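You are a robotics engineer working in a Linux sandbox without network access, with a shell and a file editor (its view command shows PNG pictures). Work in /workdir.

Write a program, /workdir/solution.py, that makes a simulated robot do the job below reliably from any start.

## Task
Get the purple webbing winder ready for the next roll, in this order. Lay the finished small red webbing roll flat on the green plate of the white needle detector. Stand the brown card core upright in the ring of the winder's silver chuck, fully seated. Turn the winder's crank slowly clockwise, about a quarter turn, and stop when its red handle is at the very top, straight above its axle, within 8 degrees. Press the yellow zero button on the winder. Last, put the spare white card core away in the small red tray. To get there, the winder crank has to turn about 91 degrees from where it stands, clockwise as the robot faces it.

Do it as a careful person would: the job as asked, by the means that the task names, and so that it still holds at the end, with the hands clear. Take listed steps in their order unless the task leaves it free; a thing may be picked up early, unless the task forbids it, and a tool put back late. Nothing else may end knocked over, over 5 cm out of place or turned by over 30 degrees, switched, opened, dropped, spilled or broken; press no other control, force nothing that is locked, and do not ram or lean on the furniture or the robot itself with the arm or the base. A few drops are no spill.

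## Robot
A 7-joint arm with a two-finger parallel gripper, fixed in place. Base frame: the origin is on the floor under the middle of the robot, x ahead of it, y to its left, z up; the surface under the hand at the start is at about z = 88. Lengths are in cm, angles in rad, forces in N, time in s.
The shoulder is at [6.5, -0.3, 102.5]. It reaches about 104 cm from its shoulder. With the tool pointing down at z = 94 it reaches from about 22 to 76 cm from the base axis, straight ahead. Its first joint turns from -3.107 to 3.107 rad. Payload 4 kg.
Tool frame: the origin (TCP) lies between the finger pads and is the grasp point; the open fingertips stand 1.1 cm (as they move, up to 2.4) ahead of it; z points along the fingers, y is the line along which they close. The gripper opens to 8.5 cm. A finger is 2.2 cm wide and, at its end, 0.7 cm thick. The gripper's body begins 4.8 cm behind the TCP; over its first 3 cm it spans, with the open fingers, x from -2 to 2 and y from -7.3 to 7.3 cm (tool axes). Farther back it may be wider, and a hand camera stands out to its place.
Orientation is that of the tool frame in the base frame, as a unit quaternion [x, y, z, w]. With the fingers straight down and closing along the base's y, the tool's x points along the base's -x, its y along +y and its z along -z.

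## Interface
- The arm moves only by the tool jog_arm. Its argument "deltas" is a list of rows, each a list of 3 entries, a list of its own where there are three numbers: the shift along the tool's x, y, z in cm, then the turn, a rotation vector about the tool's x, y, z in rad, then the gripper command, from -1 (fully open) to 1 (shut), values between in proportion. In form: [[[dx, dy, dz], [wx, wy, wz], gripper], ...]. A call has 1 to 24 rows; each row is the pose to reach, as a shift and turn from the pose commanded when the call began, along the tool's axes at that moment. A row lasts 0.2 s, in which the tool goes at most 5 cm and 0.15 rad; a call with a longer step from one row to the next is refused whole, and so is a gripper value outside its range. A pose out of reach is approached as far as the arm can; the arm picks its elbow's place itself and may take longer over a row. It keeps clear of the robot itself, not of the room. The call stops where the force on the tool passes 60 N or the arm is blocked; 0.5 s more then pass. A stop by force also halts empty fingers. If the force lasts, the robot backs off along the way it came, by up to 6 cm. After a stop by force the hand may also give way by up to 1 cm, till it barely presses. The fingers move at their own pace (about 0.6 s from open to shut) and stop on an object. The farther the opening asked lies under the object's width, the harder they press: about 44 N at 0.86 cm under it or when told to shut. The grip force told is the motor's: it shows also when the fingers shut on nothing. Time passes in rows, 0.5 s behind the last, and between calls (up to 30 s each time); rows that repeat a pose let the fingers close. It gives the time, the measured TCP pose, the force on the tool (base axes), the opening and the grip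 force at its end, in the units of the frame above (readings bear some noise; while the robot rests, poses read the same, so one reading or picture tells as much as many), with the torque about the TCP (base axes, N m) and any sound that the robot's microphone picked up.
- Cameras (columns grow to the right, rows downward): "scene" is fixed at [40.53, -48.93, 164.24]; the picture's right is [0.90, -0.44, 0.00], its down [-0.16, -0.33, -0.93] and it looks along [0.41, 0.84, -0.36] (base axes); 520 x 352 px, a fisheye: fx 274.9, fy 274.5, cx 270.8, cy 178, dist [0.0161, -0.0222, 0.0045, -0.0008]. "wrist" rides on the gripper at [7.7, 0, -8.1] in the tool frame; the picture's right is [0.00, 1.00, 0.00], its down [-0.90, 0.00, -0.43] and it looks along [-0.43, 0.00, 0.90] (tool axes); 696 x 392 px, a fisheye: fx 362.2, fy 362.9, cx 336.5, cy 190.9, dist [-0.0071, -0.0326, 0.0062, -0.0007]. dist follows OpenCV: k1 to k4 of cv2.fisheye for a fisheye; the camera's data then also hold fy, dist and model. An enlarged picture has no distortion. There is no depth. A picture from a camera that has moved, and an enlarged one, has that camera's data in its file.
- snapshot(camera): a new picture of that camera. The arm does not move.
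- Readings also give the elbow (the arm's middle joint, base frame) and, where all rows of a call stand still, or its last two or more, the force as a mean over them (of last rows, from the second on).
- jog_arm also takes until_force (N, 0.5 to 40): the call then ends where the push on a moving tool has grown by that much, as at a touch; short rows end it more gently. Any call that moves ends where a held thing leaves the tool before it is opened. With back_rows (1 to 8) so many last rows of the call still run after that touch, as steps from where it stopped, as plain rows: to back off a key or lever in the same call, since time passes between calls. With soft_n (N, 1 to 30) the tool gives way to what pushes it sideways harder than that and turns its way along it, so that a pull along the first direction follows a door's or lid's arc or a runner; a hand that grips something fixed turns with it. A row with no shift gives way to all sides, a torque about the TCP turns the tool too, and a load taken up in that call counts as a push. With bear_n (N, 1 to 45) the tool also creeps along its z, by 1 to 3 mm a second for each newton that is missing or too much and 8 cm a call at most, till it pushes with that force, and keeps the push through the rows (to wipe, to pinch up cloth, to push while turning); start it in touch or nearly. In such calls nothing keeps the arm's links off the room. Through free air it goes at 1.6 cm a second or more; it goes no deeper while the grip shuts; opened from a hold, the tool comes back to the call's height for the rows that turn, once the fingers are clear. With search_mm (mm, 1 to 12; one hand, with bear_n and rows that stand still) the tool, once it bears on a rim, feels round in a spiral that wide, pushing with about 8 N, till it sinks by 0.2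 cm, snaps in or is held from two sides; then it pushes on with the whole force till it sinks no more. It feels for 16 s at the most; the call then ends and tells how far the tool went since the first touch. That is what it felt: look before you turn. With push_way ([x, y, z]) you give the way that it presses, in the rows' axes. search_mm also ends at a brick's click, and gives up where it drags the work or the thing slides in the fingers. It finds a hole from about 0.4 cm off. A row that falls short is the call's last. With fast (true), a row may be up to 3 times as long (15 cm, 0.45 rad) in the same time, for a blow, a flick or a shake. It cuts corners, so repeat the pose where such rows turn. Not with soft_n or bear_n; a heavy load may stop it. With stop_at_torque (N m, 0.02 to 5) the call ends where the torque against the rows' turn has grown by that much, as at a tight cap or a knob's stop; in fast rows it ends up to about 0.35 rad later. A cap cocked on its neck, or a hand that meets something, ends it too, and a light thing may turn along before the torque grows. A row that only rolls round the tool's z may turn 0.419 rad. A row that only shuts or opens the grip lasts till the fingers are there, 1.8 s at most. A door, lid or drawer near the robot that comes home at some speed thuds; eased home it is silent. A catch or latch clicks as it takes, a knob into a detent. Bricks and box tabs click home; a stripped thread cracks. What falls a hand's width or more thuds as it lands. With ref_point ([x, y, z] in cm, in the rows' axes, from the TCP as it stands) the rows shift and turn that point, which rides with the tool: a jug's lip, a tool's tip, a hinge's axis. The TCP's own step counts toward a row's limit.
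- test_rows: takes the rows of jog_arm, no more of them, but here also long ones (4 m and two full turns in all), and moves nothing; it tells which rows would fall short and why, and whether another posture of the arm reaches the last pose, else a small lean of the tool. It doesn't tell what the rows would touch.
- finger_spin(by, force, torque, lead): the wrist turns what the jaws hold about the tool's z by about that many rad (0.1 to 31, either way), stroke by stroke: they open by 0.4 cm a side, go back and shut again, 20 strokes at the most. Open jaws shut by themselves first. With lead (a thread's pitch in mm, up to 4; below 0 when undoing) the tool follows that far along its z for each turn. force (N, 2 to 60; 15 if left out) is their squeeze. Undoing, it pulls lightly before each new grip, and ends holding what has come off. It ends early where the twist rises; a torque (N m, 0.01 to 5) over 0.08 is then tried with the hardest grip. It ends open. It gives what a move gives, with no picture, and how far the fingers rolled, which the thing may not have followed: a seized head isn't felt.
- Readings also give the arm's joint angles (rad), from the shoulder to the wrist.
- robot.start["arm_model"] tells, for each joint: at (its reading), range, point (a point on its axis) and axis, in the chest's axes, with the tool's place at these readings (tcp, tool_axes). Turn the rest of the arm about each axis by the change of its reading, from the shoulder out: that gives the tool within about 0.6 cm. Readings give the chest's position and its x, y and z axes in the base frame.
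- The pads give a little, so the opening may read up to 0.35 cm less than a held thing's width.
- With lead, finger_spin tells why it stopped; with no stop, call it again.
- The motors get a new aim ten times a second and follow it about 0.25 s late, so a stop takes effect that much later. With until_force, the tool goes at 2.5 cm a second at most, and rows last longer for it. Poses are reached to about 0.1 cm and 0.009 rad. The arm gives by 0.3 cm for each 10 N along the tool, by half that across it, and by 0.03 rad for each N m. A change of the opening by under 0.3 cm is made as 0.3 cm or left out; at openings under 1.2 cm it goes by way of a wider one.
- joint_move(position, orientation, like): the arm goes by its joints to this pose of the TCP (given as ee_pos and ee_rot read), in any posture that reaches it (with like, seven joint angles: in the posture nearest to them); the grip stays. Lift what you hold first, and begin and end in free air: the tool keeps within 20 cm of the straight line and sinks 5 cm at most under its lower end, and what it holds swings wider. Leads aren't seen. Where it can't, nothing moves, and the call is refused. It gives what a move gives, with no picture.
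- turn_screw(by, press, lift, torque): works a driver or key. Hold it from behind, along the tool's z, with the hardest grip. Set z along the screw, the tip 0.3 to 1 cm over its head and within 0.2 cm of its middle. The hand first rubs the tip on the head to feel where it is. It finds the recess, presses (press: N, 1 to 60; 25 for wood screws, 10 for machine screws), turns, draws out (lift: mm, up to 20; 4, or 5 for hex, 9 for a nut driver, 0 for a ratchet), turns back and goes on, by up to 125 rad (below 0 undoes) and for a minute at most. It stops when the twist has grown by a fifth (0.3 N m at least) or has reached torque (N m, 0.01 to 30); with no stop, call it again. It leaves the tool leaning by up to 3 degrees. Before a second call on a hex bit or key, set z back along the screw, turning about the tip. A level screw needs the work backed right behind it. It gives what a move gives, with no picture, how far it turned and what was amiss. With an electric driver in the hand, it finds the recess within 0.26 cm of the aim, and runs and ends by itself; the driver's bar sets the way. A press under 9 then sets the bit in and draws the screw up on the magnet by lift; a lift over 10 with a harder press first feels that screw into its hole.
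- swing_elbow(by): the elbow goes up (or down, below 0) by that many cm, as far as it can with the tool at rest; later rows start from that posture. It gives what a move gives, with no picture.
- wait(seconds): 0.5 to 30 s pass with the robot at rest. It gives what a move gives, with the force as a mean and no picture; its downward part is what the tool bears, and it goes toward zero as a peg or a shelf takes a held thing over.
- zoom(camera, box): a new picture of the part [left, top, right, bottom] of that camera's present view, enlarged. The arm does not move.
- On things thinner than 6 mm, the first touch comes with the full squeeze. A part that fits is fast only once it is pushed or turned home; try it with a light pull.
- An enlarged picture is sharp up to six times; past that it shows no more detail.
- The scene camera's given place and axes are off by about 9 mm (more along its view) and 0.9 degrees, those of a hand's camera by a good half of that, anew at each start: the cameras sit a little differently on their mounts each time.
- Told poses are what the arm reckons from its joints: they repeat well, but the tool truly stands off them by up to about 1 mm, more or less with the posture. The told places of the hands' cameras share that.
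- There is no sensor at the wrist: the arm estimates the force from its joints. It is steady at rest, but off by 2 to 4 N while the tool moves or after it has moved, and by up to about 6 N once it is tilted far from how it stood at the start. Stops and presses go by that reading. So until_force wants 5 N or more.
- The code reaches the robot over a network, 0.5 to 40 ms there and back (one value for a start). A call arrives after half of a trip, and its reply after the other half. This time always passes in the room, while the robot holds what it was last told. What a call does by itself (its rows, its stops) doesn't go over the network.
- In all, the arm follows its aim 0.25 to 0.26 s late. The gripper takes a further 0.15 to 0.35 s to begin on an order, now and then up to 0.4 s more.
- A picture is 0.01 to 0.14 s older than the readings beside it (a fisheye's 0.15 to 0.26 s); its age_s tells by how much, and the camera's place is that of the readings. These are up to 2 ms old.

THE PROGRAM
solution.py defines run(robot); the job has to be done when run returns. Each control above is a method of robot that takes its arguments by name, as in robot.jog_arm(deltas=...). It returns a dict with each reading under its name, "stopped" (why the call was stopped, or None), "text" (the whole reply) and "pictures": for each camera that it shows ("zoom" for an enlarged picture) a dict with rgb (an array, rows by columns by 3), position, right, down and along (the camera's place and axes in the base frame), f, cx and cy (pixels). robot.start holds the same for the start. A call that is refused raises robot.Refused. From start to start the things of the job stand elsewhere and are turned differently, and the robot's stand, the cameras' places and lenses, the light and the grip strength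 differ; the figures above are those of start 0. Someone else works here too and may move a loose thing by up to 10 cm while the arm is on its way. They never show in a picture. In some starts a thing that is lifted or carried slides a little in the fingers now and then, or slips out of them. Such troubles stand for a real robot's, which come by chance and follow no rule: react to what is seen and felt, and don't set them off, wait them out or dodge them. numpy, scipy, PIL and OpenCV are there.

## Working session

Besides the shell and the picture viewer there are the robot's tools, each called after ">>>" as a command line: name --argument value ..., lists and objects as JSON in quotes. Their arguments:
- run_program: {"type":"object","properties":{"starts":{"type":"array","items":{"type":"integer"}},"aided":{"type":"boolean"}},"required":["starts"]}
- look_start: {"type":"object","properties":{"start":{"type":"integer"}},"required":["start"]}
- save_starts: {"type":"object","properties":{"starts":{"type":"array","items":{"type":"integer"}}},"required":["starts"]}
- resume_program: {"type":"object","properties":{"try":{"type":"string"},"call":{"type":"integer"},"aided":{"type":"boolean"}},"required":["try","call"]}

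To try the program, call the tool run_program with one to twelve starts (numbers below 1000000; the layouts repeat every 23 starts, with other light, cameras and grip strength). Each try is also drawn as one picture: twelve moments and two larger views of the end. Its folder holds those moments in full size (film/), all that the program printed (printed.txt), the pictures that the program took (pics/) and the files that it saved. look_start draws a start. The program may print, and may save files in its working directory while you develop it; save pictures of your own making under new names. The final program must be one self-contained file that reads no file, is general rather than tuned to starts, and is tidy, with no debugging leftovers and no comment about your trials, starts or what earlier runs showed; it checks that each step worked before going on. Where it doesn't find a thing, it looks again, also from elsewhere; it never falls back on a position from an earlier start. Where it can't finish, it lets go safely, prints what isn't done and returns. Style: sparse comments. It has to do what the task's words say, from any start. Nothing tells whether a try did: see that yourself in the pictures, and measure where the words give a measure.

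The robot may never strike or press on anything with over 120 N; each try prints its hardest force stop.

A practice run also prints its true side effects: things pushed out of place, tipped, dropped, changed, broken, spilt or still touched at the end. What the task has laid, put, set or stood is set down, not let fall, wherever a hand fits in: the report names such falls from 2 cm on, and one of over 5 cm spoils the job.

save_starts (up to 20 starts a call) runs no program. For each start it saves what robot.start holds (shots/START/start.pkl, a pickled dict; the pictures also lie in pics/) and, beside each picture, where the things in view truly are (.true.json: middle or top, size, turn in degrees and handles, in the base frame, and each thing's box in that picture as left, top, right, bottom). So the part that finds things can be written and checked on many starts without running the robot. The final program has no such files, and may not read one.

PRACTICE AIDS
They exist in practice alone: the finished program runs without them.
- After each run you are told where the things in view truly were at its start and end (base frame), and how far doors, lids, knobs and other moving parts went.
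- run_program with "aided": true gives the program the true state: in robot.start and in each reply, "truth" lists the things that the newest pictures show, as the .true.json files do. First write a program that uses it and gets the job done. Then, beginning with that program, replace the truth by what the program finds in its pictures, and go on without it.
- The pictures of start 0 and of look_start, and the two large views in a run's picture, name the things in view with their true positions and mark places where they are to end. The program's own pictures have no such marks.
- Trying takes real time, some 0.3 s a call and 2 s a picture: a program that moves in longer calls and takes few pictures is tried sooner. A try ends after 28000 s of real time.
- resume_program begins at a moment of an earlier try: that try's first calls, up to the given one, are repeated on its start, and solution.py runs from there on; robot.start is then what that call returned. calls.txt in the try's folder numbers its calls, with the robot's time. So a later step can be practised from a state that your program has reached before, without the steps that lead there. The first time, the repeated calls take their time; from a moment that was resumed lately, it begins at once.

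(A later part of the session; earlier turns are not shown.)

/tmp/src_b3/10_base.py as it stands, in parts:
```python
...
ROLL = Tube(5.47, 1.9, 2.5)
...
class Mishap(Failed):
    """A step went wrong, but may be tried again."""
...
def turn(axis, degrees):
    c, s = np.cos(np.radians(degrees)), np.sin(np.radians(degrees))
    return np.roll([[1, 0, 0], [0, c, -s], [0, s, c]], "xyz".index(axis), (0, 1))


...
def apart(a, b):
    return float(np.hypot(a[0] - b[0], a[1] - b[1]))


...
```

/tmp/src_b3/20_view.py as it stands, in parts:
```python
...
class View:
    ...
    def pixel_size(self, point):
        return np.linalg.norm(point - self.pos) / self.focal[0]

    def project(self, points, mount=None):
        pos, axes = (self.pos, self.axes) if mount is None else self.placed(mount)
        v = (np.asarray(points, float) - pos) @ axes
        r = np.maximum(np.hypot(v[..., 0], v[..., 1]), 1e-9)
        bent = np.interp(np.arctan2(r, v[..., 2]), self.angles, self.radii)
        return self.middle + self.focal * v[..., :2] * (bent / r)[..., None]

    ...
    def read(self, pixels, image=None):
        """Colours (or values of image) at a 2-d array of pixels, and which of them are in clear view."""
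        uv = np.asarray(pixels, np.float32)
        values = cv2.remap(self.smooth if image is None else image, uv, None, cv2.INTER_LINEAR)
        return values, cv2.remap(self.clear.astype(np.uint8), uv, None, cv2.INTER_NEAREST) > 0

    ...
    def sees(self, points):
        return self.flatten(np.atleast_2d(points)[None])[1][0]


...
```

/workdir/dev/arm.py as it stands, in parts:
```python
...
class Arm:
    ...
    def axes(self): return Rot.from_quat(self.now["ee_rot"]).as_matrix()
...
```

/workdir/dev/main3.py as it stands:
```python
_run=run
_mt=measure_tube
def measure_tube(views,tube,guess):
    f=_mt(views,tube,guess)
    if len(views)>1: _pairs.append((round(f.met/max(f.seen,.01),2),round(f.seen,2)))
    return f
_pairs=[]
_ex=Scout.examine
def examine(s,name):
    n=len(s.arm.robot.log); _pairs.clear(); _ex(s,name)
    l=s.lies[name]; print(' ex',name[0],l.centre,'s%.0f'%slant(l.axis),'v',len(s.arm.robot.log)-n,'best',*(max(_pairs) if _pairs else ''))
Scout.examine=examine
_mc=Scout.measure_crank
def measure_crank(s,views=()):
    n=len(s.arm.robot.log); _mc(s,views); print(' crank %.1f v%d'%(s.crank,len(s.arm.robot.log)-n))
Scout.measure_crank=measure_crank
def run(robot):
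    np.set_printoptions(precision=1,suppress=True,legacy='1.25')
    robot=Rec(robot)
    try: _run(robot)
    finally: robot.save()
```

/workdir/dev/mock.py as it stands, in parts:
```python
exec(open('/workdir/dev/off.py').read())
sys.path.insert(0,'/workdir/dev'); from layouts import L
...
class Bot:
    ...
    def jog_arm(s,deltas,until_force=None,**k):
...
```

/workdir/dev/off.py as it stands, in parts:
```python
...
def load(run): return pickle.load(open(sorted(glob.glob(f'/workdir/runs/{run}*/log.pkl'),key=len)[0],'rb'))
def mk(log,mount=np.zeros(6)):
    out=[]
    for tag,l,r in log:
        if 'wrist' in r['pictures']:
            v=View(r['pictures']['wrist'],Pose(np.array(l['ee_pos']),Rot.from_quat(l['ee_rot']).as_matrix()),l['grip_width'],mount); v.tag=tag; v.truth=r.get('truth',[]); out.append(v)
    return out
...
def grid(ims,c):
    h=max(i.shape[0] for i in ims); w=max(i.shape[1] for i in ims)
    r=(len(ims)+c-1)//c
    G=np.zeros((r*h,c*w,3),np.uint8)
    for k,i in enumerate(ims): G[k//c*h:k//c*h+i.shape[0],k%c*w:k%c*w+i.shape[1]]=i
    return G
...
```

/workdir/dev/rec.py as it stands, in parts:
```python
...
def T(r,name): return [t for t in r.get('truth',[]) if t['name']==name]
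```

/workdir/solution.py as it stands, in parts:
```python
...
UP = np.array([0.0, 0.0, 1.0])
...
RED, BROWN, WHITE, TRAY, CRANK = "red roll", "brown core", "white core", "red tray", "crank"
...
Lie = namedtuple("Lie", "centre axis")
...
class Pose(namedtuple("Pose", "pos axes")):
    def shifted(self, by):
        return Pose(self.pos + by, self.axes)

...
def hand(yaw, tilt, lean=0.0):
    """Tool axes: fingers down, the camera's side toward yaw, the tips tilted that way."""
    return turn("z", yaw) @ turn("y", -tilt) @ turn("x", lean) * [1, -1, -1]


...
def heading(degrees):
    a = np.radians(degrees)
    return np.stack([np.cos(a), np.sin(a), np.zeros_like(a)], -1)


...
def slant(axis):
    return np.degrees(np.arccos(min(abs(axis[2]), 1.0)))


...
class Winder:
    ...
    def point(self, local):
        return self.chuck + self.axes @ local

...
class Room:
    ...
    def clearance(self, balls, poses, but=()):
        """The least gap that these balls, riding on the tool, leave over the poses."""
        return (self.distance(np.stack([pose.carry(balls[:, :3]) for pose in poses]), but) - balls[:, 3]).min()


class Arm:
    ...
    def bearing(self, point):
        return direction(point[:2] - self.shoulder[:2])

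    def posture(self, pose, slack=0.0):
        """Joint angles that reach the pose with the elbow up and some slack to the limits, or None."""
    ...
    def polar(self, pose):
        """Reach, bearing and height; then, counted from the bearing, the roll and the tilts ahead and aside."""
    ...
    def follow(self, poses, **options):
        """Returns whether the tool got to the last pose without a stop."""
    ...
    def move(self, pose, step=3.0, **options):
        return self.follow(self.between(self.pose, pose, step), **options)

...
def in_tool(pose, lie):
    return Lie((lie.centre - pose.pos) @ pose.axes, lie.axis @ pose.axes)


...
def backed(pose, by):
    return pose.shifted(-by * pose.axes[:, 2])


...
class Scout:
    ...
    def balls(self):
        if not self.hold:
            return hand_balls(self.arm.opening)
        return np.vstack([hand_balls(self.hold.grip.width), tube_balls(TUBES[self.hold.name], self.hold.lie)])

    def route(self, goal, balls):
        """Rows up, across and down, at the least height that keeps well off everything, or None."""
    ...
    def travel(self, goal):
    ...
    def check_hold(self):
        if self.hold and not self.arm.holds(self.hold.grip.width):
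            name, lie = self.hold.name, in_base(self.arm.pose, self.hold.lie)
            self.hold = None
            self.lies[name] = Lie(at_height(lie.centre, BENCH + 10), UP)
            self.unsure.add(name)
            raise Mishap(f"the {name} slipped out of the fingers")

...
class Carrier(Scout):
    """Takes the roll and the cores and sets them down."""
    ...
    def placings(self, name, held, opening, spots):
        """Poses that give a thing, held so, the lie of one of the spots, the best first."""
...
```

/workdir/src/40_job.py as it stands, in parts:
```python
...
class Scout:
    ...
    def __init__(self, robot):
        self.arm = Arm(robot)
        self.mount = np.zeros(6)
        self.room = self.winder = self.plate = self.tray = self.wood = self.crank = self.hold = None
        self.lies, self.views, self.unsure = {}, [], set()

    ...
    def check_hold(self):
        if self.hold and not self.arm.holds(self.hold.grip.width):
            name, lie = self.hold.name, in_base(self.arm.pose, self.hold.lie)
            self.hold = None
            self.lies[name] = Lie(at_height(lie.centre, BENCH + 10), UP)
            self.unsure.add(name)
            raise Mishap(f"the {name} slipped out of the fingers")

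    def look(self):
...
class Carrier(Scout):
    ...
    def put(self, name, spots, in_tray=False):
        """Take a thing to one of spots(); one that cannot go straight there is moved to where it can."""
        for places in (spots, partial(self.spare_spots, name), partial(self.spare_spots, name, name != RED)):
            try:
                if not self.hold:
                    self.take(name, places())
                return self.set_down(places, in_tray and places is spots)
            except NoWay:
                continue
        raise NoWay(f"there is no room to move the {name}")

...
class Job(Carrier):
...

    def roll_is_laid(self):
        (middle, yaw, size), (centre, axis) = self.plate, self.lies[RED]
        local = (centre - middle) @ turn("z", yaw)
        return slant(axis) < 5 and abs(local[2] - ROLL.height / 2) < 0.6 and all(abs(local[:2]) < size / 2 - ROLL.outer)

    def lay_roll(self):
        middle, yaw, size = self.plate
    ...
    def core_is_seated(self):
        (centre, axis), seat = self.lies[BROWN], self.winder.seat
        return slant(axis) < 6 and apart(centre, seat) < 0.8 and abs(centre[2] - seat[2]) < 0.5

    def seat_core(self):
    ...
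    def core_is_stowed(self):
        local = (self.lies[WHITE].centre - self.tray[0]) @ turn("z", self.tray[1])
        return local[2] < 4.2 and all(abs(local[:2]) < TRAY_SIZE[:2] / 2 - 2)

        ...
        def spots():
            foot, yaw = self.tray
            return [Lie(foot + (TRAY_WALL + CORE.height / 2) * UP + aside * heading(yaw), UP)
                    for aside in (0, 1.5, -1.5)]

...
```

```bash
cd /workdir && cat > dev/main4.py <<'E'
_bring=Carrier.bring
_todo={}
def dev_slip(job,rows,k):
    arm=job.arm
    if k>20: arm.follow(rows[:k-12]); rows=rows[k-12:]; k=12
    rows=rows[:k+3]; pos,axes=arm.pose
    g=lambda o: float(np.clip(1-2*o/8.5,-1,1))
    arm.now=arm.robot.jog_arm(deltas=[[(axes.T@(p-pos)).tolist(),Rot.from_matrix(axes.T@r).as_rotvec().tolist(),g(arm.opening) if i<k-1 else g(job.hold.grip.opening)] for i,(p,r) in enumerate(rows)])
    arm.grip(job.hold.grip.opening); arm.grip(0)
    job.check_hold()
def bring(job,spots):
    name,held,grip=job.hold; arm=job.arm; mode=_todo.pop(name,None)
    if mode=='slip':
        goal=job.placings(name,held,grip.opening,spots)[0].shifted(job.OVERHEAD[name]*UP)
        rows=job.route(goal,job.balls()); k=int(len(rows)*_rng.uniform(*FRAC[name])); print(' inject slip',name,k,len(rows))
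        dev_slip(job,[arm.pose]+rows+rows[-1:]*3,max(k,2))
    if mode=='side':
        for _ in range(600):
            p=job.winder.point([_rng.uniform(-27,5),_rng.uniform(-26,22),_rng.uniform(5,6.5)]); ax=hand(arm.bearing(p)+_rng.uniform(-110,110),65)
            goal=Pose(p-ax@held.centre,ax)
            if arm.posture(goal,1) and 0.8<job.room.clearance(job.balls(),[goal])<4 and job.route(goal,job.balls()): break
        print(' inject side',name,p); job.travel(goal); arm.grip(grip.opening); arm.move(backed(arm.pose,5),1.5); arm.grip(0)
        job.hold=job.hold._replace(lie=in_tool(arm.pose,Lie(p,UP))); job.check_hold()
    if mode=='ring':
        goal=job.placings(name,held,grip.opening,spots)[0].shifted(_rng.uniform(2,3.5)*UP+_rng.uniform(1,2.6)*heading(_rng.uniform(0,360)))
        print(' inject ring'); job.travel(goal); arm.grip(grip.opening); arm.move(backed(arm.pose,4),1.5); arm.grip(0); job.check_hold()
    return _bring(job,spots)
Carrier.bring=bring
_pg=Carrier.plan_grip
def plan_grip(job,name,spots):
    g,rows=_pg(name=name,spots=spots,self=job)
    if slant(job.lies[name].axis)>3: print(' grip',name[0],'w%.1f'%g.width,job.arm.polar(g.pose)[3:],'spots',len(spots))
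    return g,rows
Carrier.plan_grip=plan_grip
FRAC={RED:(.05,.75),BROWN:(.3,1),WHITE:(.1,1)}
_run3=run
def run(robot):
    global _rng
    _rng=np.random.default_rng(int(robot.start['pictures']['wrist']['rgb'].sum())+SEED)
    for name,modes in MODES.items(): _todo[name]=_rng.choice(modes)
    _run3(robot)
E
cat > build.sh <<'E'
#!/bin/bash
# usage: build.sh [inject-settings]
cd /workdir
if [ -n "$1" ]; then (cat src/*.py dev/rec.py dev/main3.py dev/main4.py; echo "$1") > solution.py; else cat src/*.py dev/rec.py dev/main3.py > solution.py; fi
python -c "import solution"
E
chmod +x build.sh; ./build.sh "SEED=0; MODES={RED:['slip'],BROWN:['side','ring'],WHITE:['side','slip']}"
```

```text
(no output)
```

>>> run_program --starts '[47,48,49,50]' --aided true

```text
start 47: the program ran to its end; ended at 415 s after 234 calls; force stops 0; side effects: webbing was dropped, not set down; core was dropped, not set down; picture: runs/016_start47/film.png
truly, at the start (base frame, cm): small webbing roll middle [60.8, 22.0, 101.8], turned 179.0 degrees; needle detector plate top [76.8, -23.0, 94.3], turned -90.0 degrees; card core middle [33.2, 39.5, 90.7], turned -131.0 degrees; winder chuck top [60.8, 22.0, 99.4], turned -1.0 degrees; winder crank middle [49.1, 26.0, 97.4], turned to 88.9 degrees (shut 0.0, open 360.0); webbing winder zero button middle [75.8, 22.0, 104.5], slid to -0.0 (shut 0.0, open 0.4); card core middle [54.4, 40.8, 90.7], turned -68.0 degrees; red tray middle [43.8, -22.5, 90.7], turned -113.0 degrees
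truly, at the end (base frame, cm): small webbing roll middle [70.5, -23.0, 95.5], turned 133.0 degrees; needle detector plate top [76.8, -23.0, 94.3], turned -90.0 degrees; card core middle [60.9, 22.0, 102.1], turned -70.0 degrees; winder chuck top [60.8, 22.0, 99.4], turned 88.0 degrees; winder crank middle [49.1, 22.1, 101.5], turned to 178.2 degrees (shut 0.0, open 360.0); webbing winder zero button middle [75.8, 22.0, 104.5], slid to -0.0 (shut 0.0, open 0.4); card core middle [43.5, -22.6, 91.1], turned 171.0 degrees; red tray middle [43.8, -22.5, 90.7], turned -113.0 degrees; winder chuck middle [60.8, 22.0, 99.5], turned to 178.2 degrees (shut 0.0, open 360.0)
truly, parts that move: winder crank turns from 0 (shut) to 360 (open) degrees: 88.9 at the start, 87.9 to 178.2 on the way, 178.2 at the end; webbing winder zero button slides from 0 (shut) to 4 (open) mm: -0 at the start, -0 to 4 on the way, -0 at the end; winder chuck turns from 0 (shut) to 360 (open) degrees: 88.9 at the start, 87.9 to 178.2 on the way, 178.2 at the end; counting scale sample button slides from 0 (shut) to 4 (open) mm: -0 at the start, -0 to -0 on the way, -0 at the end; sample size dial turns from 0 (shut) to 140 (open) degrees: 0 at the start, 0 to 0 on the way, 0 at the end; detector gain dial turns from 0 (shut) to 140 (open) degrees: 0 at the start, 0 to 0 on the way, 0 at the end; needle detector power switch turns from 0 (shut) to 90 (open) degrees: 0 at the start, 0 to 0 on the way, 0 at the end; supply platter turns from 0 (shut) to 360 (open) degrees: -0 at the start, -70.2 to -0 on the way, -70.2 at the end
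 crank -1.6 v0
 inject slip red roll 14 23
Trying again: the red roll slipped out of the fingers.
 ex r [67.5 -8.4 95.5] s0 v 2 best 0.97 0.92
 crank -1.4 v2
 ex r [ 70.5 -22.9  95.5] s0 v 2 best 0.98 0.93
 inject ring
Trying again: the brown core slipped out of the fingers.
 ex b [ 60.9  21.7 102.8] s19 v 2 best 0.95 1.0
 crank -1.9 v2
 grip b w0.7 [ -3.4  -0.6 -15.4] spots 1
 ex b [ 60.7  21.9 102. ] s0 v 2 best 0.81 1.0
 crank -1.9 v2
 crank 88.2 v2
 inject slip white core 16 37
Trying again: the white core slipped out of the fingers.
 ex w [ 51.3 -12.7  90.5] s89 v 2 best 0.83 1.0
 ex b [ 60.7  22.  102. ] s6 v 2 best 0.83 1.0
 crank 88.3 v2
 grip w w5.2 [ 44.8 -17.2 -17.1] spots 6
 ex w [41.2  2.2 90.7] s0 v 2 best 1.0 0.81
 ex b [ 60.7  22.  102. ] s5 v 2 best 0.79 0.98
 crank 87.0 v2
 ex w [ 43.5 -22.6  91.1] s0 v 2 best 0.98 1.0
 ex b [ 60.7  22.  102. ] s5 v 2 best 0.8 1.0
 crank 88.2 v2

start 48: the program ran to its end; ended at 316 s after 173 calls; force stops 0; side effects: core was dropped, not set down; card core was let fall 19 cm into its place; picture: runs/016_start48/film.png
truly, at the start (base frame, cm): small webbing roll middle [55.8, 32.0, 101.8], turned 179.0 degrees; needle detector plate top [71.8, -13.0, 94.3], turned -90.0 degrees; card core middle [47.6, 53.9, 90.7], turned 170.0 degrees; winder chuck top [55.8, 32.0, 99.4], turned -1.0 degrees; winder crank middle [44.1, 36.0, 97.4], turned to 88.9 degrees (shut 0.0, open 360.0); webbing winder zero button middle [70.8, 32.0, 104.5], slid to -0.0 (shut 0.0, open 0.4); card core middle [28.5, 48.0, 90.7], turned -151.0 degrees; red tray middle [35.3, 6.0, 90.7], turned -60.0 degrees; winder chuck middle [55.8, 32.0, 99.5], turned to 88.9 degrees (shut 0.0, open 360.0)
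truly, at the end (base frame, cm): small webbing roll middle [69.7, -13.2, 95.5], turned -144.0 degrees; needle detector plate top [71.8, -13.0, 94.3], turned -90.0 degrees; card core middle [55.8, 32.1, 102.1], turned -163.0 degrees; winder chuck top [55.8, 32.0, 99.4], turned 90.0 degrees; winder crank middle [44.1, 32.0, 101.5], turned to 180.0 degrees (shut 0.0, open 360.0); webbing winder zero button middle [70.8, 32.0, 104.5], slid to -0.0 (shut 0.0, open 0.4); card core middle [36.1, 8.2, 91.1], turned 147.0 degrees; red tray middle [35.2, 5.9, 90.7], turned -59.0 degrees; winder chuck middle [55.8, 32.0, 99.5], turned to 180.0 degrees (shut 0.0, open 360.0)
truly, parts that move: winder crank turns from 0 (shut) to 360 (open) degrees: 88.9 at the start, 88.5 to 180 on the way, 180 at the end; webbing winder zero button slides from 0 (shut) to 4 (open) mm: -0 at the start, -0 to 4 on the way, -0 at the end; winder chuck turns from 0 (shut) to 360 (open) degrees: 88.9 at the start, 88.5 to 180 on the way, 180 at the end; counting scale sample button slides from 0 (shut) to 4 (open) mm: -0 at the start, -0 to -0 on the way, -0 at the end; detector gain dial turns from 0 (shut) to 140 (open) degrees: 0 at the start, 0 to 0 on the way, 0 at the end; needle detector power switch turns from 0 (shut) to 90 (open) degrees: 0 at the start, 0 to 0 on the way, 0 at the end; sample size dial turns from 0 (shut) to 140 (open) degrees: 0 at the start, 0 to 0 on the way, 0 at the end; supply platter turns from 0 (shut) to 360 (open) degrees: -0 at the start, -69.6 to -0 on the way, -69.6 at the end
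 crank -0.3 v0
 inject slip red roll 10 24
Trying again: the red roll slipped out of the fingers.
 ex r [63.3 15.3 89.4] s0 v 2 best 0.93 0.93
 crank -1.9 v2
 ex r [ 69.6 -13.3  95.5] s0 v 2 best 0.98 0.92
 inject side brown core [50.8 43.8 94.4]
Trying again: the brown core slipped out of the fingers.
 ex b [49.9 43.7 91.6] s28 v 2 best 0.92 1.0
 crank -2.3 v2
 grip b w0.7 [  1.6   3.2 -19.3] spots 1
 ex b [ 55.8  31.9 102.1] s0 v 2 best 0.88 1.0
 crank -2.2 v2
 crank 90.5 v2
 inject slip white core 24 31
Trying again: the white core slipped out of the fingers.
 ex w [36.1  8.1 91.1] s0 v 2 best 0.96 1.0
 ex b [ 55.7  32.  102.1] s0 v 2 best 0.91 1.0
 crank 90.6 v2

start 49: the program ran to its end; ended at 441 s after 236 calls; force stops 0; side effects: core tipped; webbing was dropped, not set down; core was dropped, not set down; picture: runs/016_start49/film.png
truly, at the start (base frame, cm): small webbing roll middle [50.8, 27.0, 101.8], turned 179.0 degrees; needle detector plate top [66.8, -18.0, 94.3], turned -90.0 degrees; card core middle [28.4, 52.7, 90.7], turned 38.0 degrees; winder chuck top [50.8, 27.0, 99.4], turned -1.0 degrees; winder crank middle [39.1, 31.0, 97.4], turned to 88.9 degrees (shut 0.0, open 360.0); webbing winder zero button middle [65.8, 27.0, 104.5], slid to -0.0 (shut 0.0, open 0.4); card core middle [30.9, 32.2, 90.7], turned 166.0 degrees; red tray middle [38.4, -6.2, 90.7], turned -131.0 degrees; winder chuck middle [50.8, 27.0, 99.5], turned to 88.9 degrees (shut 0.0, open 360.0); needle detector power switch middle [80.7, -2.0, 101.5], turned to 0.0 degrees (shut 0.0, open 90.0)
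truly, at the end (base frame, cm): small webbing roll middle [64.9, -18.1, 95.5], turned -146.0 degrees; needle detector plate top [66.8, -18.0, 94.3], turned -90.0 degrees; card core middle [50.7, 26.9, 102.1], turned 84.0 degrees; winder chuck top [50.8, 27.0, 99.4], turned 90.0 degrees; winder crank middle [39.1, 27.0, 101.5], turned to 180.4 degrees (shut 0.0, open 360.0); webbing winder zero button middle [65.8, 27.0, 104.5], slid to -0.0 (shut 0.0, open 0.4); card core middle [38.3, -6.2, 91.1], turned -66.0 degrees; red tray middle [38.4, -6.2, 90.7], turned -131.0 degrees; winder chuck middle [50.8, 27.0, 99.5], turned to 180.4 degrees (shut 0.0, open 360.0)
truly, parts that move: winder crank turns from 0 (shut) to 360 (open) degrees: 88.9 at the start, 88.5 to 180.4 on the way, 180.4 at the end; webbing winder zero button slides from 0 (shut) to 4 (open) mm: -0 at the start, -0 to 3.4 on the way, -0 at the end; winder chuck turns from 0 (shut) to 360 (open) degrees: 88.9 at the start, 88.5 to 180.4 on the way, 180.4 at the end; needle detector power switch turns from 0 (shut) to 90 (open) degrees: 0 at the start, 0 to 0 on the way, 0 at the end; counting scale sample button slides from 0 (shut) to 4 (open) mm: -0 at the start, -0 to -0 on the way, -0 at the end; detector gain dial turns from 0 (shut) to 140 (open) degrees: 0 at the start, 0 to 0 on the way, 0 at the end; sample size dial turns from 0 (shut) to 140 (open) degrees: 0 at the start, 0 to 0 on the way, 0 at the end; supply platter turns from 0 (shut) to 360 (open) degrees: -0 at the start, -70.9 to -0 on the way, -70.9 at the end
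 crank 0.6 v0
 inject slip red roll 12 26
Trying again: the red roll slipped out of the fingers.
 ex r [61.1  9.8 89.6] s0 v 2 best 0.92 0.9
 crank -1.3 v2
 ex r [ 64.9 -18.2  95.5] s0 v 2 best 0.97 0.91
 inject ring
Trying again: the brown core slipped out of the fingers.
 ex b [ 49.7  24.5 103.3] s0 v 2 best 0.91 1.0
 crank -1.6 v2
 ex b [ 50.7  27.  102.1] s0 v 2 best 0.96 1.0
 crank -1.7 v2
 crank 90.3 v2
 inject slip white core 11 27
Trying again: the white core slipped out of the fingers.
 ex w [31.  25.6 90.5] s90 v 2 best 0.94 0.9
 ex b [ 50.6  26.7 102.1] s0 v 2 best 0.9 1.0
 crank 90.2 v2
 grip w w5.2 [-69.7   8.4  38.6] spots 6
 ex w [30.9 45.4 90.7] s0 v 2 best 1.0 0.84
 ex b [ 50.6  26.7 102.1] s0 v 2 best 0.92 0.87
 crank 90.1 v2
 ex w [38.3 -6.3 91.1] s0 v 2 best 0.98 1.0
 ex b [ 50.6  26.7 102.1] s0 v 2 best 0.91 1.0
 crank 90.3 v2

start 50: the program ran to its end; ended at 440 s after 244 calls; force stops 0; side effects: none; picture: runs/016_start50/film.png
truly, at the start (base frame, cm): small webbing roll middle [50.8, 27.0, 101.8], turned 179.0 degrees; needle detector plate top [66.8, -18.0, 94.3], turned -90.0 degrees; card core middle [34.9, 46.8, 90.7], turned 138.0 degrees; winder chuck top [50.8, 27.0, 99.4], turned -1.0 degrees; winder crank middle [39.1, 31.0, 97.4], turned to 88.9 degrees (shut 0.0, open 360.0); webbing winder zero button middle [65.8, 27.0, 104.5], slid to -0.0 (shut 0.0, open 0.4); card core middle [58.0, 42.8, 90.7], turned 52.0 degrees; red tray middle [32.6, -1.3, 90.7], turned -124.0 degrees; winder chuck middle [50.8, 27.0, 99.5], turned to 88.9 degrees (shut 0.0, open 360.0); needle detector power switch middle [80.7, -2.0, 101.5], turned to 0.0 degrees (shut 0.0, open 90.0)
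truly, at the end (base frame, cm): small webbing roll middle [64.5, -17.8, 95.5], turned 126.0 degrees; needle detector plate top [66.8, -18.0, 94.3], turned -90.0 degrees; card core middle [50.6, 26.9, 102.1], turned -163.0 degrees; winder chuck top [50.8, 27.0, 99.4], turned 87.0 degrees; winder crank middle [39.1, 27.2, 101.5], turned to 177.2 degrees (shut 0.0, open 360.0); webbing winder zero button middle [65.8, 27.0, 104.5], slid to -0.0 (shut 0.0, open 0.4); card core middle [32.5, -1.4, 91.1], turned -77.0 degrees; red tray middle [32.6, -1.3, 90.7], turned -124.0 degrees; winder chuck middle [50.8, 27.0, 99.5], turned to 177.2 degrees (shut 0.0, open 360.0)
truly, parts that move: winder crank turns from 0 (shut) to 360 (open) degrees: 88.9 at the start, 86.9 to 177.2 on the way, 177.2 at the end; webbing winder zero button slides from 0 (shut) to 4 (open) mm: -0 at the start, -0 to 4 on the way, -0 at the end; winder chuck turns from 0 (shut) to 360 (open) degrees: 88.9 at the start, 86.9 to 177.2 on the way, 177.2 at the end; needle detector power switch turns from 0 (shut) to 90 (open) degrees: 0 at the start, 0 to 0 on the way, 0 at the end; counting scale sample button slides from 0 (shut) to 4 (open) mm: -0 at the start, -0 to -0 on the way, -0 at the end; detector gain dial turns from 0 (shut) to 140 (open) degrees: 0 at the start, 0 to 0 on the way, 0 at the end; sample size dial turns from 0 (shut) to 140 (open) degrees: 0 at the start, 0 to 0 on the way, 0 at the end; supply platter turns from 0 (shut) to 360 (open) degrees: -0 at the start, -70.2 to -0 on the way, -70.2 at the end
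 crank -0.3 v0
 inject slip red roll 5 26
Trying again: the red roll slipped out of the fingers.
 ex r [ 51.1  26.  101.7] s0 v 2 best 0.94 0.9
 crank -1.9 v2
 ex r [ 64.4 -17.8  95.5] s0 v 2 best 0.97 0.92
 inject ring
Trying again: the brown core slipped out of the fingers.
 ex b [ 51.   27.  102.7] s17 v 2 best 0.91 1.0
 ex w [57.9 42.8 90.7] s0 v 2 best 0.99 1.0
 crank -2.0 v2
 grip b w0.7 [-3.2 15.4  6.1] spots 1
 ex b [ 50.5  27.2 102.1] s0 v 2 best 0.92 1.0
 crank -2.4 v2
 crank 87.6 v2
Trying again: the fingers missed the white core.
 ex w [66.8 43.4 90.7] s0 v 2 best 0.99 1.0
 ex b [ 50.4  26.9 102.1] s0 v 2 best 0.9 1.0
 crank 87.8 v2
 inject side white core [30.3 32.6 93.2]
 ex w [31.6 50.7 90.7] s0 v 2 best 0.94 0.93
 ex b [ 50.4  26.9 102. ] s0 v 2 best 0.89 1.0
 crank 87.7 v2
 ex w [32.3 -1.4 91.1] s0 v 2 best 0.96 1.0
 ex b [ 50.4  26.9 102.1] s0 v 2 best 0.92 1.0
 crank 87.7 v2
```

```bash
cd /workdir && ls runs/016_start49; cat dev/states.py; python - <<'E'
import pickle
for r in (47,49,50):
    S=pickle.load(open(f'/workdir/runs/016_start{r}/states.pkl','rb'))
    L=pickle.load(open(f'/workdir/runs/016_start{r}/log.pkl','rb'))
    print(r)
    last=None
    for _,l,x in L:
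        row=[(t['centre'],{k:v for k,v in t.items() if k not in('centre','name','box','size','boxes')}) for t in x.get('truth',[]) if t['name']=='card core']
        for c,d in row:
            if d.get('tilt') : 
                if (c,d.get('tilt'))!=last: print(' ',l['time_s'],c,d)
                last=(c,d.get('tilt'))
    print(row)
E
```

```text
calls.txt
film
film.png
log.pkl
pics
printed.txt
solution.py
states.pkl
trace.txt
import sys,pickle,glob
import numpy as np
from scipy.spatial.transform import Rotation as Rot
np.set_printoptions(precision=2,suppress=True,linewidth=200)
run=sys.argv[1]
S=pickle.load(open(glob.glob(f'/workdir/runs/{run}/states.pkl')[0],'rb'))
lines=open(glob.glob(f'/workdir/runs/{run}/trace.txt')[0]).read().split('\n')
a=int(sys.argv[2]) if len(sys.argv)>2 else 0
b=int(sys.argv[3]) if len(sys.argv)>3 else 9999
for i,((t,p,q,w,truth),l) in enumerate(zip(S,lines)):
    if not a<=i<b: continue
    R=Rot.from_quat(q).as_matrix(); p=np.array(p)
    near=[(x['name'][-4:],(np.array(x['centre'])-p)@R,np.array(x['centre']),x.get('tilt')) for x in truth if x['name'] in('card core','small webbing roll') and np.linalg.norm(np.array(x['centre'])-p)<25]
    print(i,l.split('{')[0],'t%.1f'%t,p,'w%.2f'%w,*[f'{n} tool{c} base{cc} {tl}' for n,c,cc,tl in near])
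47
  139.8 [60.8, 21.6, 102.9] {'yaw': -160.0, 'tilt': 20, 'foot_top_z': [99.0, 106.7]}
  167.4 [60.9, 21.9, 105.3] {'yaw': -157.0, 'tilt': 3, 'foot_top_z': [102.4, 108.2]}
  255.5 [51.3, -12.7, 90.6] {'yaw': 120.0, 'tilt': 90, 'foot_top_z': [87.0, 94.2]}
  312.4 [41.3, 2.2, 98.1] {'yaw': -159.0, 'tilt': 1, 'foot_top_z': [95.3, 100.9]}
[([60.9, 22.0, 102.1], {'yaw': -70.0, 'tilt': 0, 'foot_top_z': [99.4, 104.9]}), ([43.5, -22.6, 91.1], {'yaw': 171.0, 'tilt': 0, 'foot_top_z': [88.4, 93.9]})]
49
  271.1 [30.9, 25.7, 90.6] {'yaw': 57.0, 'tilt': 90, 'foot_top_z': [87.9, 93.3]}
  327.8 [30.9, 45.4, 98.0] {'yaw': 12.0, 'tilt': 179, 'foot_top_z': [95.3, 100.8]}
  333.1 [30.8, 45.6, 98.6] {'yaw': 12.0, 'tilt': 178, 'foot_top_z': [95.7, 101.4]}
  348.1 [30.7, 45.6, 90.7] {'yaw': 13.0, 'tilt': 180, 'foot_top_z': [88.0, 93.5]}
  402.9 [38.5, -6.2, 98.7] {'yaw': -65.0, 'tilt': 180, 'foot_top_z': [95.9, 101.4]}
  415.9 [38.3, -6.2, 91.1] {'yaw': -66.0, 'tilt': 180, 'foot_top_z': [88.4, 93.9]}
[([50.7, 26.9, 102.1], {'yaw': 84.0, 'tilt': 0, 'foot_top_z': [99.4, 104.9]}), ([38.3, -6.2, 91.1], {'yaw': -66.0, 'tilt': 180, 'foot_top_z': [88.4, 93.9]})]
50
  142.9 [51.1, 27.0, 102.8] {'yaw': 111.0, 'tilt': 17, 'foot_top_z': [99.1, 106.5]}
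  183.2 [50.6, 27.1, 105.2] {'yaw': 109.0, 'tilt': 1, 'foot_top_z': [102.4, 108.0]}
  330.9 [32.8, 46.2, 100.4] {'yaw': 4.0, 'tilt': 59, 'foot_top_z': [96.3, 104.5]}
[([50.6, 26.9, 102.1], {'yaw': -163.0, 'tilt': 0, 'foot_top_z': [99.4, 104.9]}), ([32.5, -1.4, 91.1], {'yaw': -77.0, 'tilt': 0, 'foot_top_z': [88.4, 93.9]})]
```

```bash
cd /workdir && ls runs | tr '\n' ' '; grep -l -i "slip" runs/*/printed.txt | while read f; do echo "== $f"; grep -i -A1 "slip" $f | head -6; done; grep -l "left the tool" runs/*/trace.txt
```

```text
003_start0 004_start8 005_start8 006_start8 007_start14 008_start1 008_start14 008_start19 008_start2 008_start3 008_start6 009_start18 009_start20 009_start9 010_start0 010_start1 010_start15 010_start18 010_start20 010_start4 010_start5 010_start7 010_start8 010_start9 011_start4 012_start23 012_start24 012_start25 012_start26 012_start27 012_start28 012_start29 012_start30 013_start1 013_start2 013_start3 013_start4 013_start5 013_start6 013_start7 013_start9 014_start23 014_start24 014_start27 014_start29 015_start46 015_start54 015_start61 015_start64 015_start66 015_start67 016_start47 016_start48 016_start49 016_start50 == runs/012_start23/printed.txt
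FAILED the red roll slipped out of the fingers
== runs/012_start27/printed.txt
FAILED the brown core slipped out of the fingers
== runs/012_start29/printed.txt
FAILED the red roll slipped out of the fingers
== runs/014_start29/printed.txt
Trying again: the white core slipped out of the fingers.
 ex w [50.  41.5 90.7] s0 v 2 best 0.99 1.0
== runs/016_start47/printed.txt
 inject slip red roll 14 23
Trying again: the red roll slipped out of the fingers.
 ex r [67.5 -8.4 95.5] s0 v 2 best 0.97 0.92
--
Trying again: the brown core slipped out of the fingers.
 ex b [ 60.9  21.7 102.8] s19 v 2 best 0.95 1.0
== runs/016_start48/printed.txt
 inject slip red roll 10 24
Trying again: the red roll slipped out of the fingers.
 ex r [63.3 15.3 89.4] s0 v 2 best 0.93 0.93
--
Trying again: the brown core slipped out of the fingers.
 ex b [49.9 43.7 91.6] s28 v 2 best 0.92 1.0
== runs/016_start49/printed.txt
 inject slip red roll 12 26
Trying again: the red roll slipped out of the fingers.
 ex r [61.1  9.8 89.6] s0 v 2 best 0.92 0.9
--
Trying again: the brown core slipped out of the fingers.
 ex b [ 49.7  24.5 103.3] s0 v 2 best 0.91 1.0
== runs/016_start50/printed.txt
 inject slip red roll 5 26
Trying again: the red roll slipped out of the fingers.
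 ex r [ 51.1  26.  101.7] s0 v 2 best 0.94 0.9
--
Trying again: the brown core slipped out of the fingers.
 ex b [ 51.   27.  102.7] s17 v 2 best 0.91 1.0
runs/012_start23/trace.txt
runs/012_start27/trace.txt
runs/012_start29/trace.txt
runs/014_start29/trace.txt
```

```bash
cd /workdir && for r in 012_start23 012_start27 012_start29 014_start29; do echo == $r; n=$(grep -n "left the tool" runs/$r/trace.txt | head -1 | cut -d: -f1); sed -n "$((n-3)),$((n+3))p" runs/$r/trace.txt | sed 's/\[[-0-9., ]*\] \[/[/2' | cut -c1-330; done
```

```text
== 012_start23
jog_arm 12 {'until_force': 8} 47.6 [54.17, 29.99, 103.34] [-0.1, 1.1, 0.9] 5.79 [] 6 [('roll', [55.8, 27.0, 101.8], 0), ('core', [39.4, 30.4, 90.7], 0), ('core', [38.0, 44.0, 90.7], 0), ('tray', [37.9, -23.1, 90.7], 0)]
jog_arm 2 {} 48.9 [54.16, 30.02, 103.48] [-0.5, 1.8, 2.5] 3.88 ['mean force: [-0.21, 1.51, 1.39]'] 6 [('roll', [55.8, 27.0, 101.9], 0), ('core', [39.4, 30.4, 90.7], 0), ('core', [38.0, 44.0, 90.7], 0), ('tray', [37.9, -23.1, 90.7], 0)]
jog_arm 8 {} 51.0 [52.73, 31.42, 107.01] [-0.5, -0.6, -0.5] 3.88 [] 6 [('roll', [54.4, 28.4, 105.4], 1), ('core', [39.4, 30.4, 90.7], 0), ('core', [38.0, 44.0, 90.7], 0), ('tray', [37.9, -23.1, 90.7], 0)]
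jog_arm 24 {} 56.8 [69.74, -14.69, 99.43] [0.4, 1.0, 1.2] 0.0 ['stopped in row 24: the held thing left the tool; the commanded pose is now the measured one'] 6 [('roll', [68.1, -17.7, 95.5], 0), ('core', [39.4, 30.4, 90.7], 0), ('core', [38.0, 44.0, 90.7], 0), ('tray', [37.9, -23.1, 90.7], 0)]
jog_arm 1 {} 57.5 [69.73, -14.69, 99.42] [0.2, 0.9, 1.4] 0.0 ['mean force: [0.17, 1.04, 1.29]'] 6 [('roll', [68.1, -17.7, 95.5], 0), ('core', [39.4, 30.4, 90.7], 0), ('core', [38.0, 44.0, 90.7], 0), ('tray', [37.9, -23.1, 90.7], 0)]
jog_arm 14 {} 60.9 [66.55, -13.94, 112.46] [0.0, 0.4, 0.2] 8.51 ['mean force: [0.17, 0.33, 0.41]'] 7 [('roll', [68.1, -17.7, 95.5], 0), ('core', [39.4, 30.4, 90.7], 0), ('core', [38.0, 44.0, 90.7], 0), ('tray', [37.9, -23.1, 90.7], 0)]
jog_arm 1 {} 61.6 [66.55, -13.94, 112.45] [0.1, 0.3, 0.1] 8.51 ['mean force: [0.0, 0.37, 0.15]'] 7 [('roll', [68.1, -17.7, 95.5], 0), ('core', [39.4, 30.4, 90.7], 0), ('core', [38.0, 44.0, 90.7], 0), ('tray', [37.9, -23.1, 90.7], 0)]
== 012_start27
jog_arm 12 {'until_force': 8} 84.1 [32.79, 48.12, 93.13] [-1.0, 0.2, 1.7] 2.95 [] 10 [('roll', [64.6, -18.0, 95.5], 0), ('core', [34.9, 46.8, 90.7], 0), ('core', [58.0, 42.8, 90.7], 0), ('tray', [32.6, -1.3, 90.7], 0)]
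jog_arm 2 {} 85.4 [32.78, 48.14, 93.18] [-1.0, 0.7, 2.0] 1.01 ['mean force: [-0.85, 0.36, 1.76]'] 10 [('roll', [64.6, -18.0, 95.5], 0), ('core', [34.6, 47.0, 90.8], 0), ('core', [58.0, 42.8, 90.7], 0), ('tray', [32.6, -1.3, 90.7], 0)]
jog_arm 9 {} 87.8 [32.77, 47.99, 99.95] [-0.4, 0.9, -0.4] 1.01 [] 10 [('roll', [64.6, -18.0, 95.5], 0), ('core', [34.6, 46.9, 97.5], 1), ('core', [58.0, 42.8, 90.7], 0), ('tray', [32.6, -1.3, 90.7], 0)]
jog_arm 16 {} 90.0 [39.46, 42.52, 109.67] [0.0, -0.5, 0.7] 0.0 ['heard: thud', 'stopped in row 9: the held thing left the tool; the commanded pose is now the measured one'] 10 [('roll', [64.6, -18.0, 95.5], 0), ('core', [37.5, 41.7, 90.7], 0), ('core', [58.0, 42.8, 90.7], 0), ('tray', [32.6, -1.3, 90.7], 0)]
jog_arm 1 {} 90.7 [39.45, 42.52, 109.67] [-0.3, -0.4, 0.5] 0.0 ['mean force: [-0.33, -0.32, 0.66]'] 10 [('roll', [64.6, -18.0, 95.5], 0), ('core', [37.5, 41.7, 90.7], 0), ('core', [58.0, 42.8, 90.7], 0), ('tray', [32.6, -1.3, 90.7], 0)]
jog_arm 8 {} 93.0 [37.41, 39.93, 112.41] [-1.3, 0.0, -0.7] 8.53 ['mean force: [-1.31, 0.13, -1.03]'] 11 [('roll', [64.6, -18.0, 95.5], 0), ('core', [37.5, 41.7, 90.7], 0), ('core', [58.0, 42.8, 90.7], 0), ('tray', [32.6, -1.3, 90.7], 0)]
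jog_arm 1 {} 93.7 [37.41, 39.94, 112.41] [-1.4, -0.2, -0.6] 8.53 ['mean force: [-1.33, 0.01, -0.73]'] 11 [('roll', [64.6, -18.0, 95.5], 0), ('core', [37.5, 41.7, 90.7], 0), ('core', [58.0, 42.8, 90.7], 0), ('tray', [32.6, -1.3, 90.7], 0)]
== 012_start29
jog_arm 12 {'until_force': 8} 43.4 [58.98, 30.06, 103.4] [1.2, 0.9, 1.4] 5.81 [] 6 [('roll', [60.8, 27.0, 101.8], 0), ('core', [43.0, 48.3, 90.7], 0), ('core', [54.7, 49.4, 90.7], 0), ('tray', [36.7, -18.6, 90.7], 0)]
jog_arm 2 {} 44.7 [59.0, 30.09, 103.36] [1.5, 0.9, 1.0] 3.89 ['mean force: [1.36, 0.71, 1.16]'] 6 [('roll', [60.8, 27.0, 101.9], 0), ('core', [43.0, 48.3, 90.7], 0), ('core', [54.7, 49.4, 90.7], 0), ('tray', [36.7, -18.6, 90.7], 0)]
jog_arm 8 {} 46.8 [57.42, 31.57, 107.15] [1.3, 1.0, -3.0] 3.89 [] 6 [('roll', [59.2, 28.5, 105.6], 0), ('core', [43.0, 48.3, 90.7], 0), ('core', [54.7, 49.4, 90.7], 0), ('tray', [36.7, -18.6, 90.7], 0)]
jog_arm 23 {} 49.5 [65.84, 7.49, 109.26] [0.2, -0.2, 0.6] 0.0 ['heard: thud', 'stopped in row 11: the held thing left the tool; the commanded pose is now the measured one'] 6 [('roll', [66.8, 9.0, 89.5], 2), ('core', [43.0, 48.3, 90.7], 0), ('core', [54.7, 49.4, 90.7], 0), ('tray', [36.7, -18.6, 90.7], 0)]
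jog_arm 1 {} 50.2 [65.84, 7.46, 109.23] [1.8, -0.1, -0.6] 0.0 ['mean force: [1.36, -0.02, -0.22]'] 6 [('roll', [66.8, 9.0, 89.5], 2), ('core', [43.0, 48.3, 90.7], 0), ('core', [54.7, 49.4, 90.7], 0), ('tray', [36.7, -18.6, 90.7], 0)]
jog_arm 12 {} 53.2 [62.58, 7.07, 112.44] [0.3, 0.8, -0.1] 8.51 ['mean force: [0.31, 0.8, 0.01]'] 7 [('roll', [66.8, 9.0, 89.5], 2), ('core', [43.0, 48.3, 90.7], 0), ('core', [54.7, 49.4, 90.7], 0), ('tray', [36.7, -18.6, 90.7], 0)]
jog_arm 1 {} 53.9 [62.58, 7.06, 112.44] [0.2, 0.8, -0.1] 8.51 ['mean force: [0.25, 0.76, -0.12]'] 7 [('roll', [66.8, 9.0, 89.5], 2), ('core', [43.0, 48.3, 90.7], 0), ('core', [54.7, 49.4, 90.7], 0), ('tray', [36.7, -18.6, 90.7], 0)]
== 014_start29
jog_arm 12 {'until_force': 8} 190.0 [52.9, 47.84, 93.17] [0.6, 1.6, 0.9] 3.0 [] 20 [('roll', [72.5, -18.0, 95.5], 0), ('core', [60.8, 26.8, 102.1], 0), ('core', [54.7, 49.4, 90.7], 0), ('tray', [36.7, -18.6, 90.7], 0)]
jog_arm 2 {} 191.6 [52.95, 47.83, 93.15] [0.4, -0.1, 0.9] 0.99 ['mean force: [0.48, 0.3, 0.94]'] 20 [('roll', [72.5, -18.0, 95.5], 0), ('core', [60.8, 26.8, 102.1], 0), ('core', [54.5, 49.3, 90.8], 0), ('tray', [36.7, -18.6, 90.7], 0)]
jog_arm 10 {} 194.1 [51.4, 46.37, 100.05] [0.7, 0.3, -0.6] 0.99 [] 20 [('roll', [72.5, -18.0, 95.5], 0), ('core', [60.8, 26.8, 102.1], 0), ('core', [52.9, 47.9, 97.7], 0), ('tray', [36.7, -18.6, 90.7], 0)]
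jog_arm 24 {} 196.6 [47.55, 39.48, 113.04] [0.6, -1.0, -0.2] 0.0 ['heard: thud', 'stopped in row 7: the held thing left the tool; the commanded pose is now the measured one'] 20 [('roll', [72.5, -18.0, 95.5], 0), ('core', [60.8, 26.8, 102.1], 0), ('core', [50.2, 41.6, 90.7], 0), ('tray', [36.7, -18.6, 90.7], 0)]
jog_arm 20 {} 201.1 [46.23, 38.05, 114.23] [0.9, -0.4, 1.3] 0.0 ['mean force: [1.08, 0.08, 1.21]'] 20 [('roll', [72.5, -18.0, 95.5], 0), ('core', [60.8, 26.8, 102.1], 0), ('core', [50.2, 41.6, 90.7], 0), ('tray', [36.7, -18.6, 90.7], 0)]
jog_arm 1 {} 201.8 [46.23, 38.06, 114.21] [1.1, -0.4, 1.0] 0.0 ['mean force: [0.93, -0.42, 1.21]'] 20 [('roll', [72.5, -18.0, 95.5], 0), ('core', [60.8, 26.8, 102.1], 0), ('core', [50.2, 41.6, 90.7], 0), ('tray', [36.7, -18.6, 90.7], 0)]
jog_arm 10 {} 204.8 [53.36, 31.8, 108.17] [1.6, 0.6, 1.0] 0.0 [] 21 [('roll', [72.5, -18.0, 95.5], 0), ('core', [60.8, 26.8, 102.1], 0), ('core', [50.2, 41.6, 90.7], 0), ('tray', [36.7, -18.6, 90.7], 0)]
```

```bash
cd /workdir && cat > /tmp/z.py <<'E'
exec(open('/workdir/dev/off.py').read())
ims=[]
for run in ('016_start49','016_start47'):
    V=mk(load(run)); n=0
    for v in V:
        for t in v.truth:
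            if t['name']=='card core':
                c=np.array(t['centre']); d=np.linalg.norm(c-v.pos)
                if (d<19 or t.get('tilt',0)==90) and v.sees(c)[0] and n<10:
                    p=v.project(c); s=4.5/v.pixel_size(c)
                    M=np.array([[150/s,0,150-p[0]*150/s],[0,150/s,150-p[1]*150/s]])
                    im=cv2.warpAffine(v.rgb[:,:,::-1],M,(300,300),flags=cv2.INTER_CUBIC); cv2.putText(im,str(t.get('tilt')),(5,20),0,.6,(0,255,0),1); ims.append(im); n+=1
cv2.imwrite('/workdir/v/g.png',grid(ims,5))
E
python /tmp/z.py
```

```text
(no output)
```

View /workdir/v/g.png

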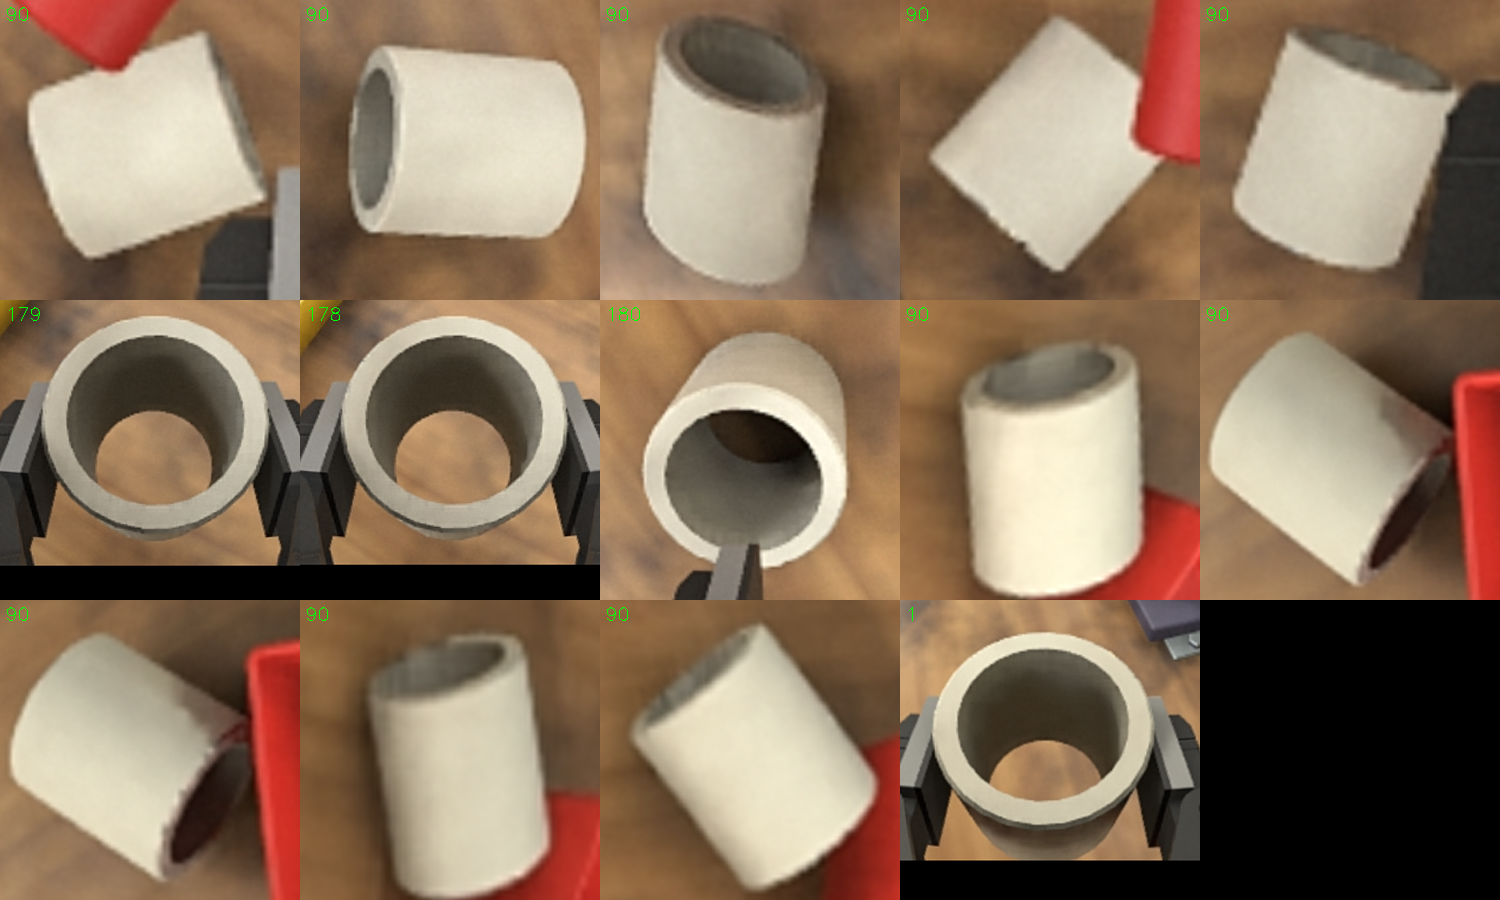

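```bash
cd /workdir && python - <<'E'
p='src/40_job.py'; s=open(p).read()
def rep(a,b):
    global s
    assert s.count(a)==1,a
    s=s.replace(a,b)
rep("self.lies, self.views, self.unsure = {}, [], set()","self.lies, self.views, self.unsure, self.fallen = {}, [], set(), set()")
rep('''            self.unsure.add(name)
            raise Mishap(f"the {name} slipped''','''            self.unsure.add(name)
            self.fallen.add(name)
            raise Mishap(f"the {name} slipped''')
rep('''        """Take a thing to one of spots(); one that cannot go straight there is moved to where it can."""
''','''        """Take a thing to one of spots(); one that cannot go straight there is moved to where it can."""
        self.fallen.discard(name)
''')
rep('''    def roll_is_laid(self):
        (middle, yaw, size), (centre, axis) = self.plate, self.lies[RED]
        local = (centre - middle) @ turn("z", yaw)
        return slant(axis) < 5 and abs(local[2] - ROLL.height / 2) < 0.6 and all(abs(local[:2]) < size / 2 - ROLL.outer)
''','''    def roll_is_laid(self):
        (middle, yaw, size), (centre, axis) = self.plate, self.lies[RED]
        local = (centre - middle) @ turn("z", yaw)
        return (RED not in self.fallen and slant(axis) < 7 and abs(local[2] - ROLL.height / 2) < 0.6
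                and all(abs(local[:2]) < size / 2 - ROLL.outer))
''')
rep('''        return slant(axis) < 6 and apart(centre, seat) < 0.8 and abs(centre[2] - seat[2]) < 0.5
''','''        return (BROWN not in self.fallen and slant(axis) < 9 and apart(centre, seat) < 0.9
                and abs(centre[2] - seat[2]) < 0.5)
''')
rep("        return local[2] < 4.2 and all(","        return WHITE not in self.fallen and local[2] < 4.2 and all(")
open(p,'w').write(s)
E
grep -n "fallen" src/40_job.py
```

```text
72:        self.lies, self.views, self.unsure, self.fallen = {}, [], set(), set()
109:            self.fallen.add(name)
296:        """Look again at whatever may have moved; what has fallen comes first."""
471:        self.fallen.discard(name)
508:        return (RED not in self.fallen and slant(axis) < 7 and abs(local[2] - ROLL.height / 2) < 0.6
518:        return (BROWN not in self.fallen and slant(axis) < 9 and apart(centre, seat) < 0.9
585:        return WHITE not in self.fallen and local[2] < 4.2 and all(abs(local[:2]) < TRAY_SIZE[:2] / 2 - 2)
```

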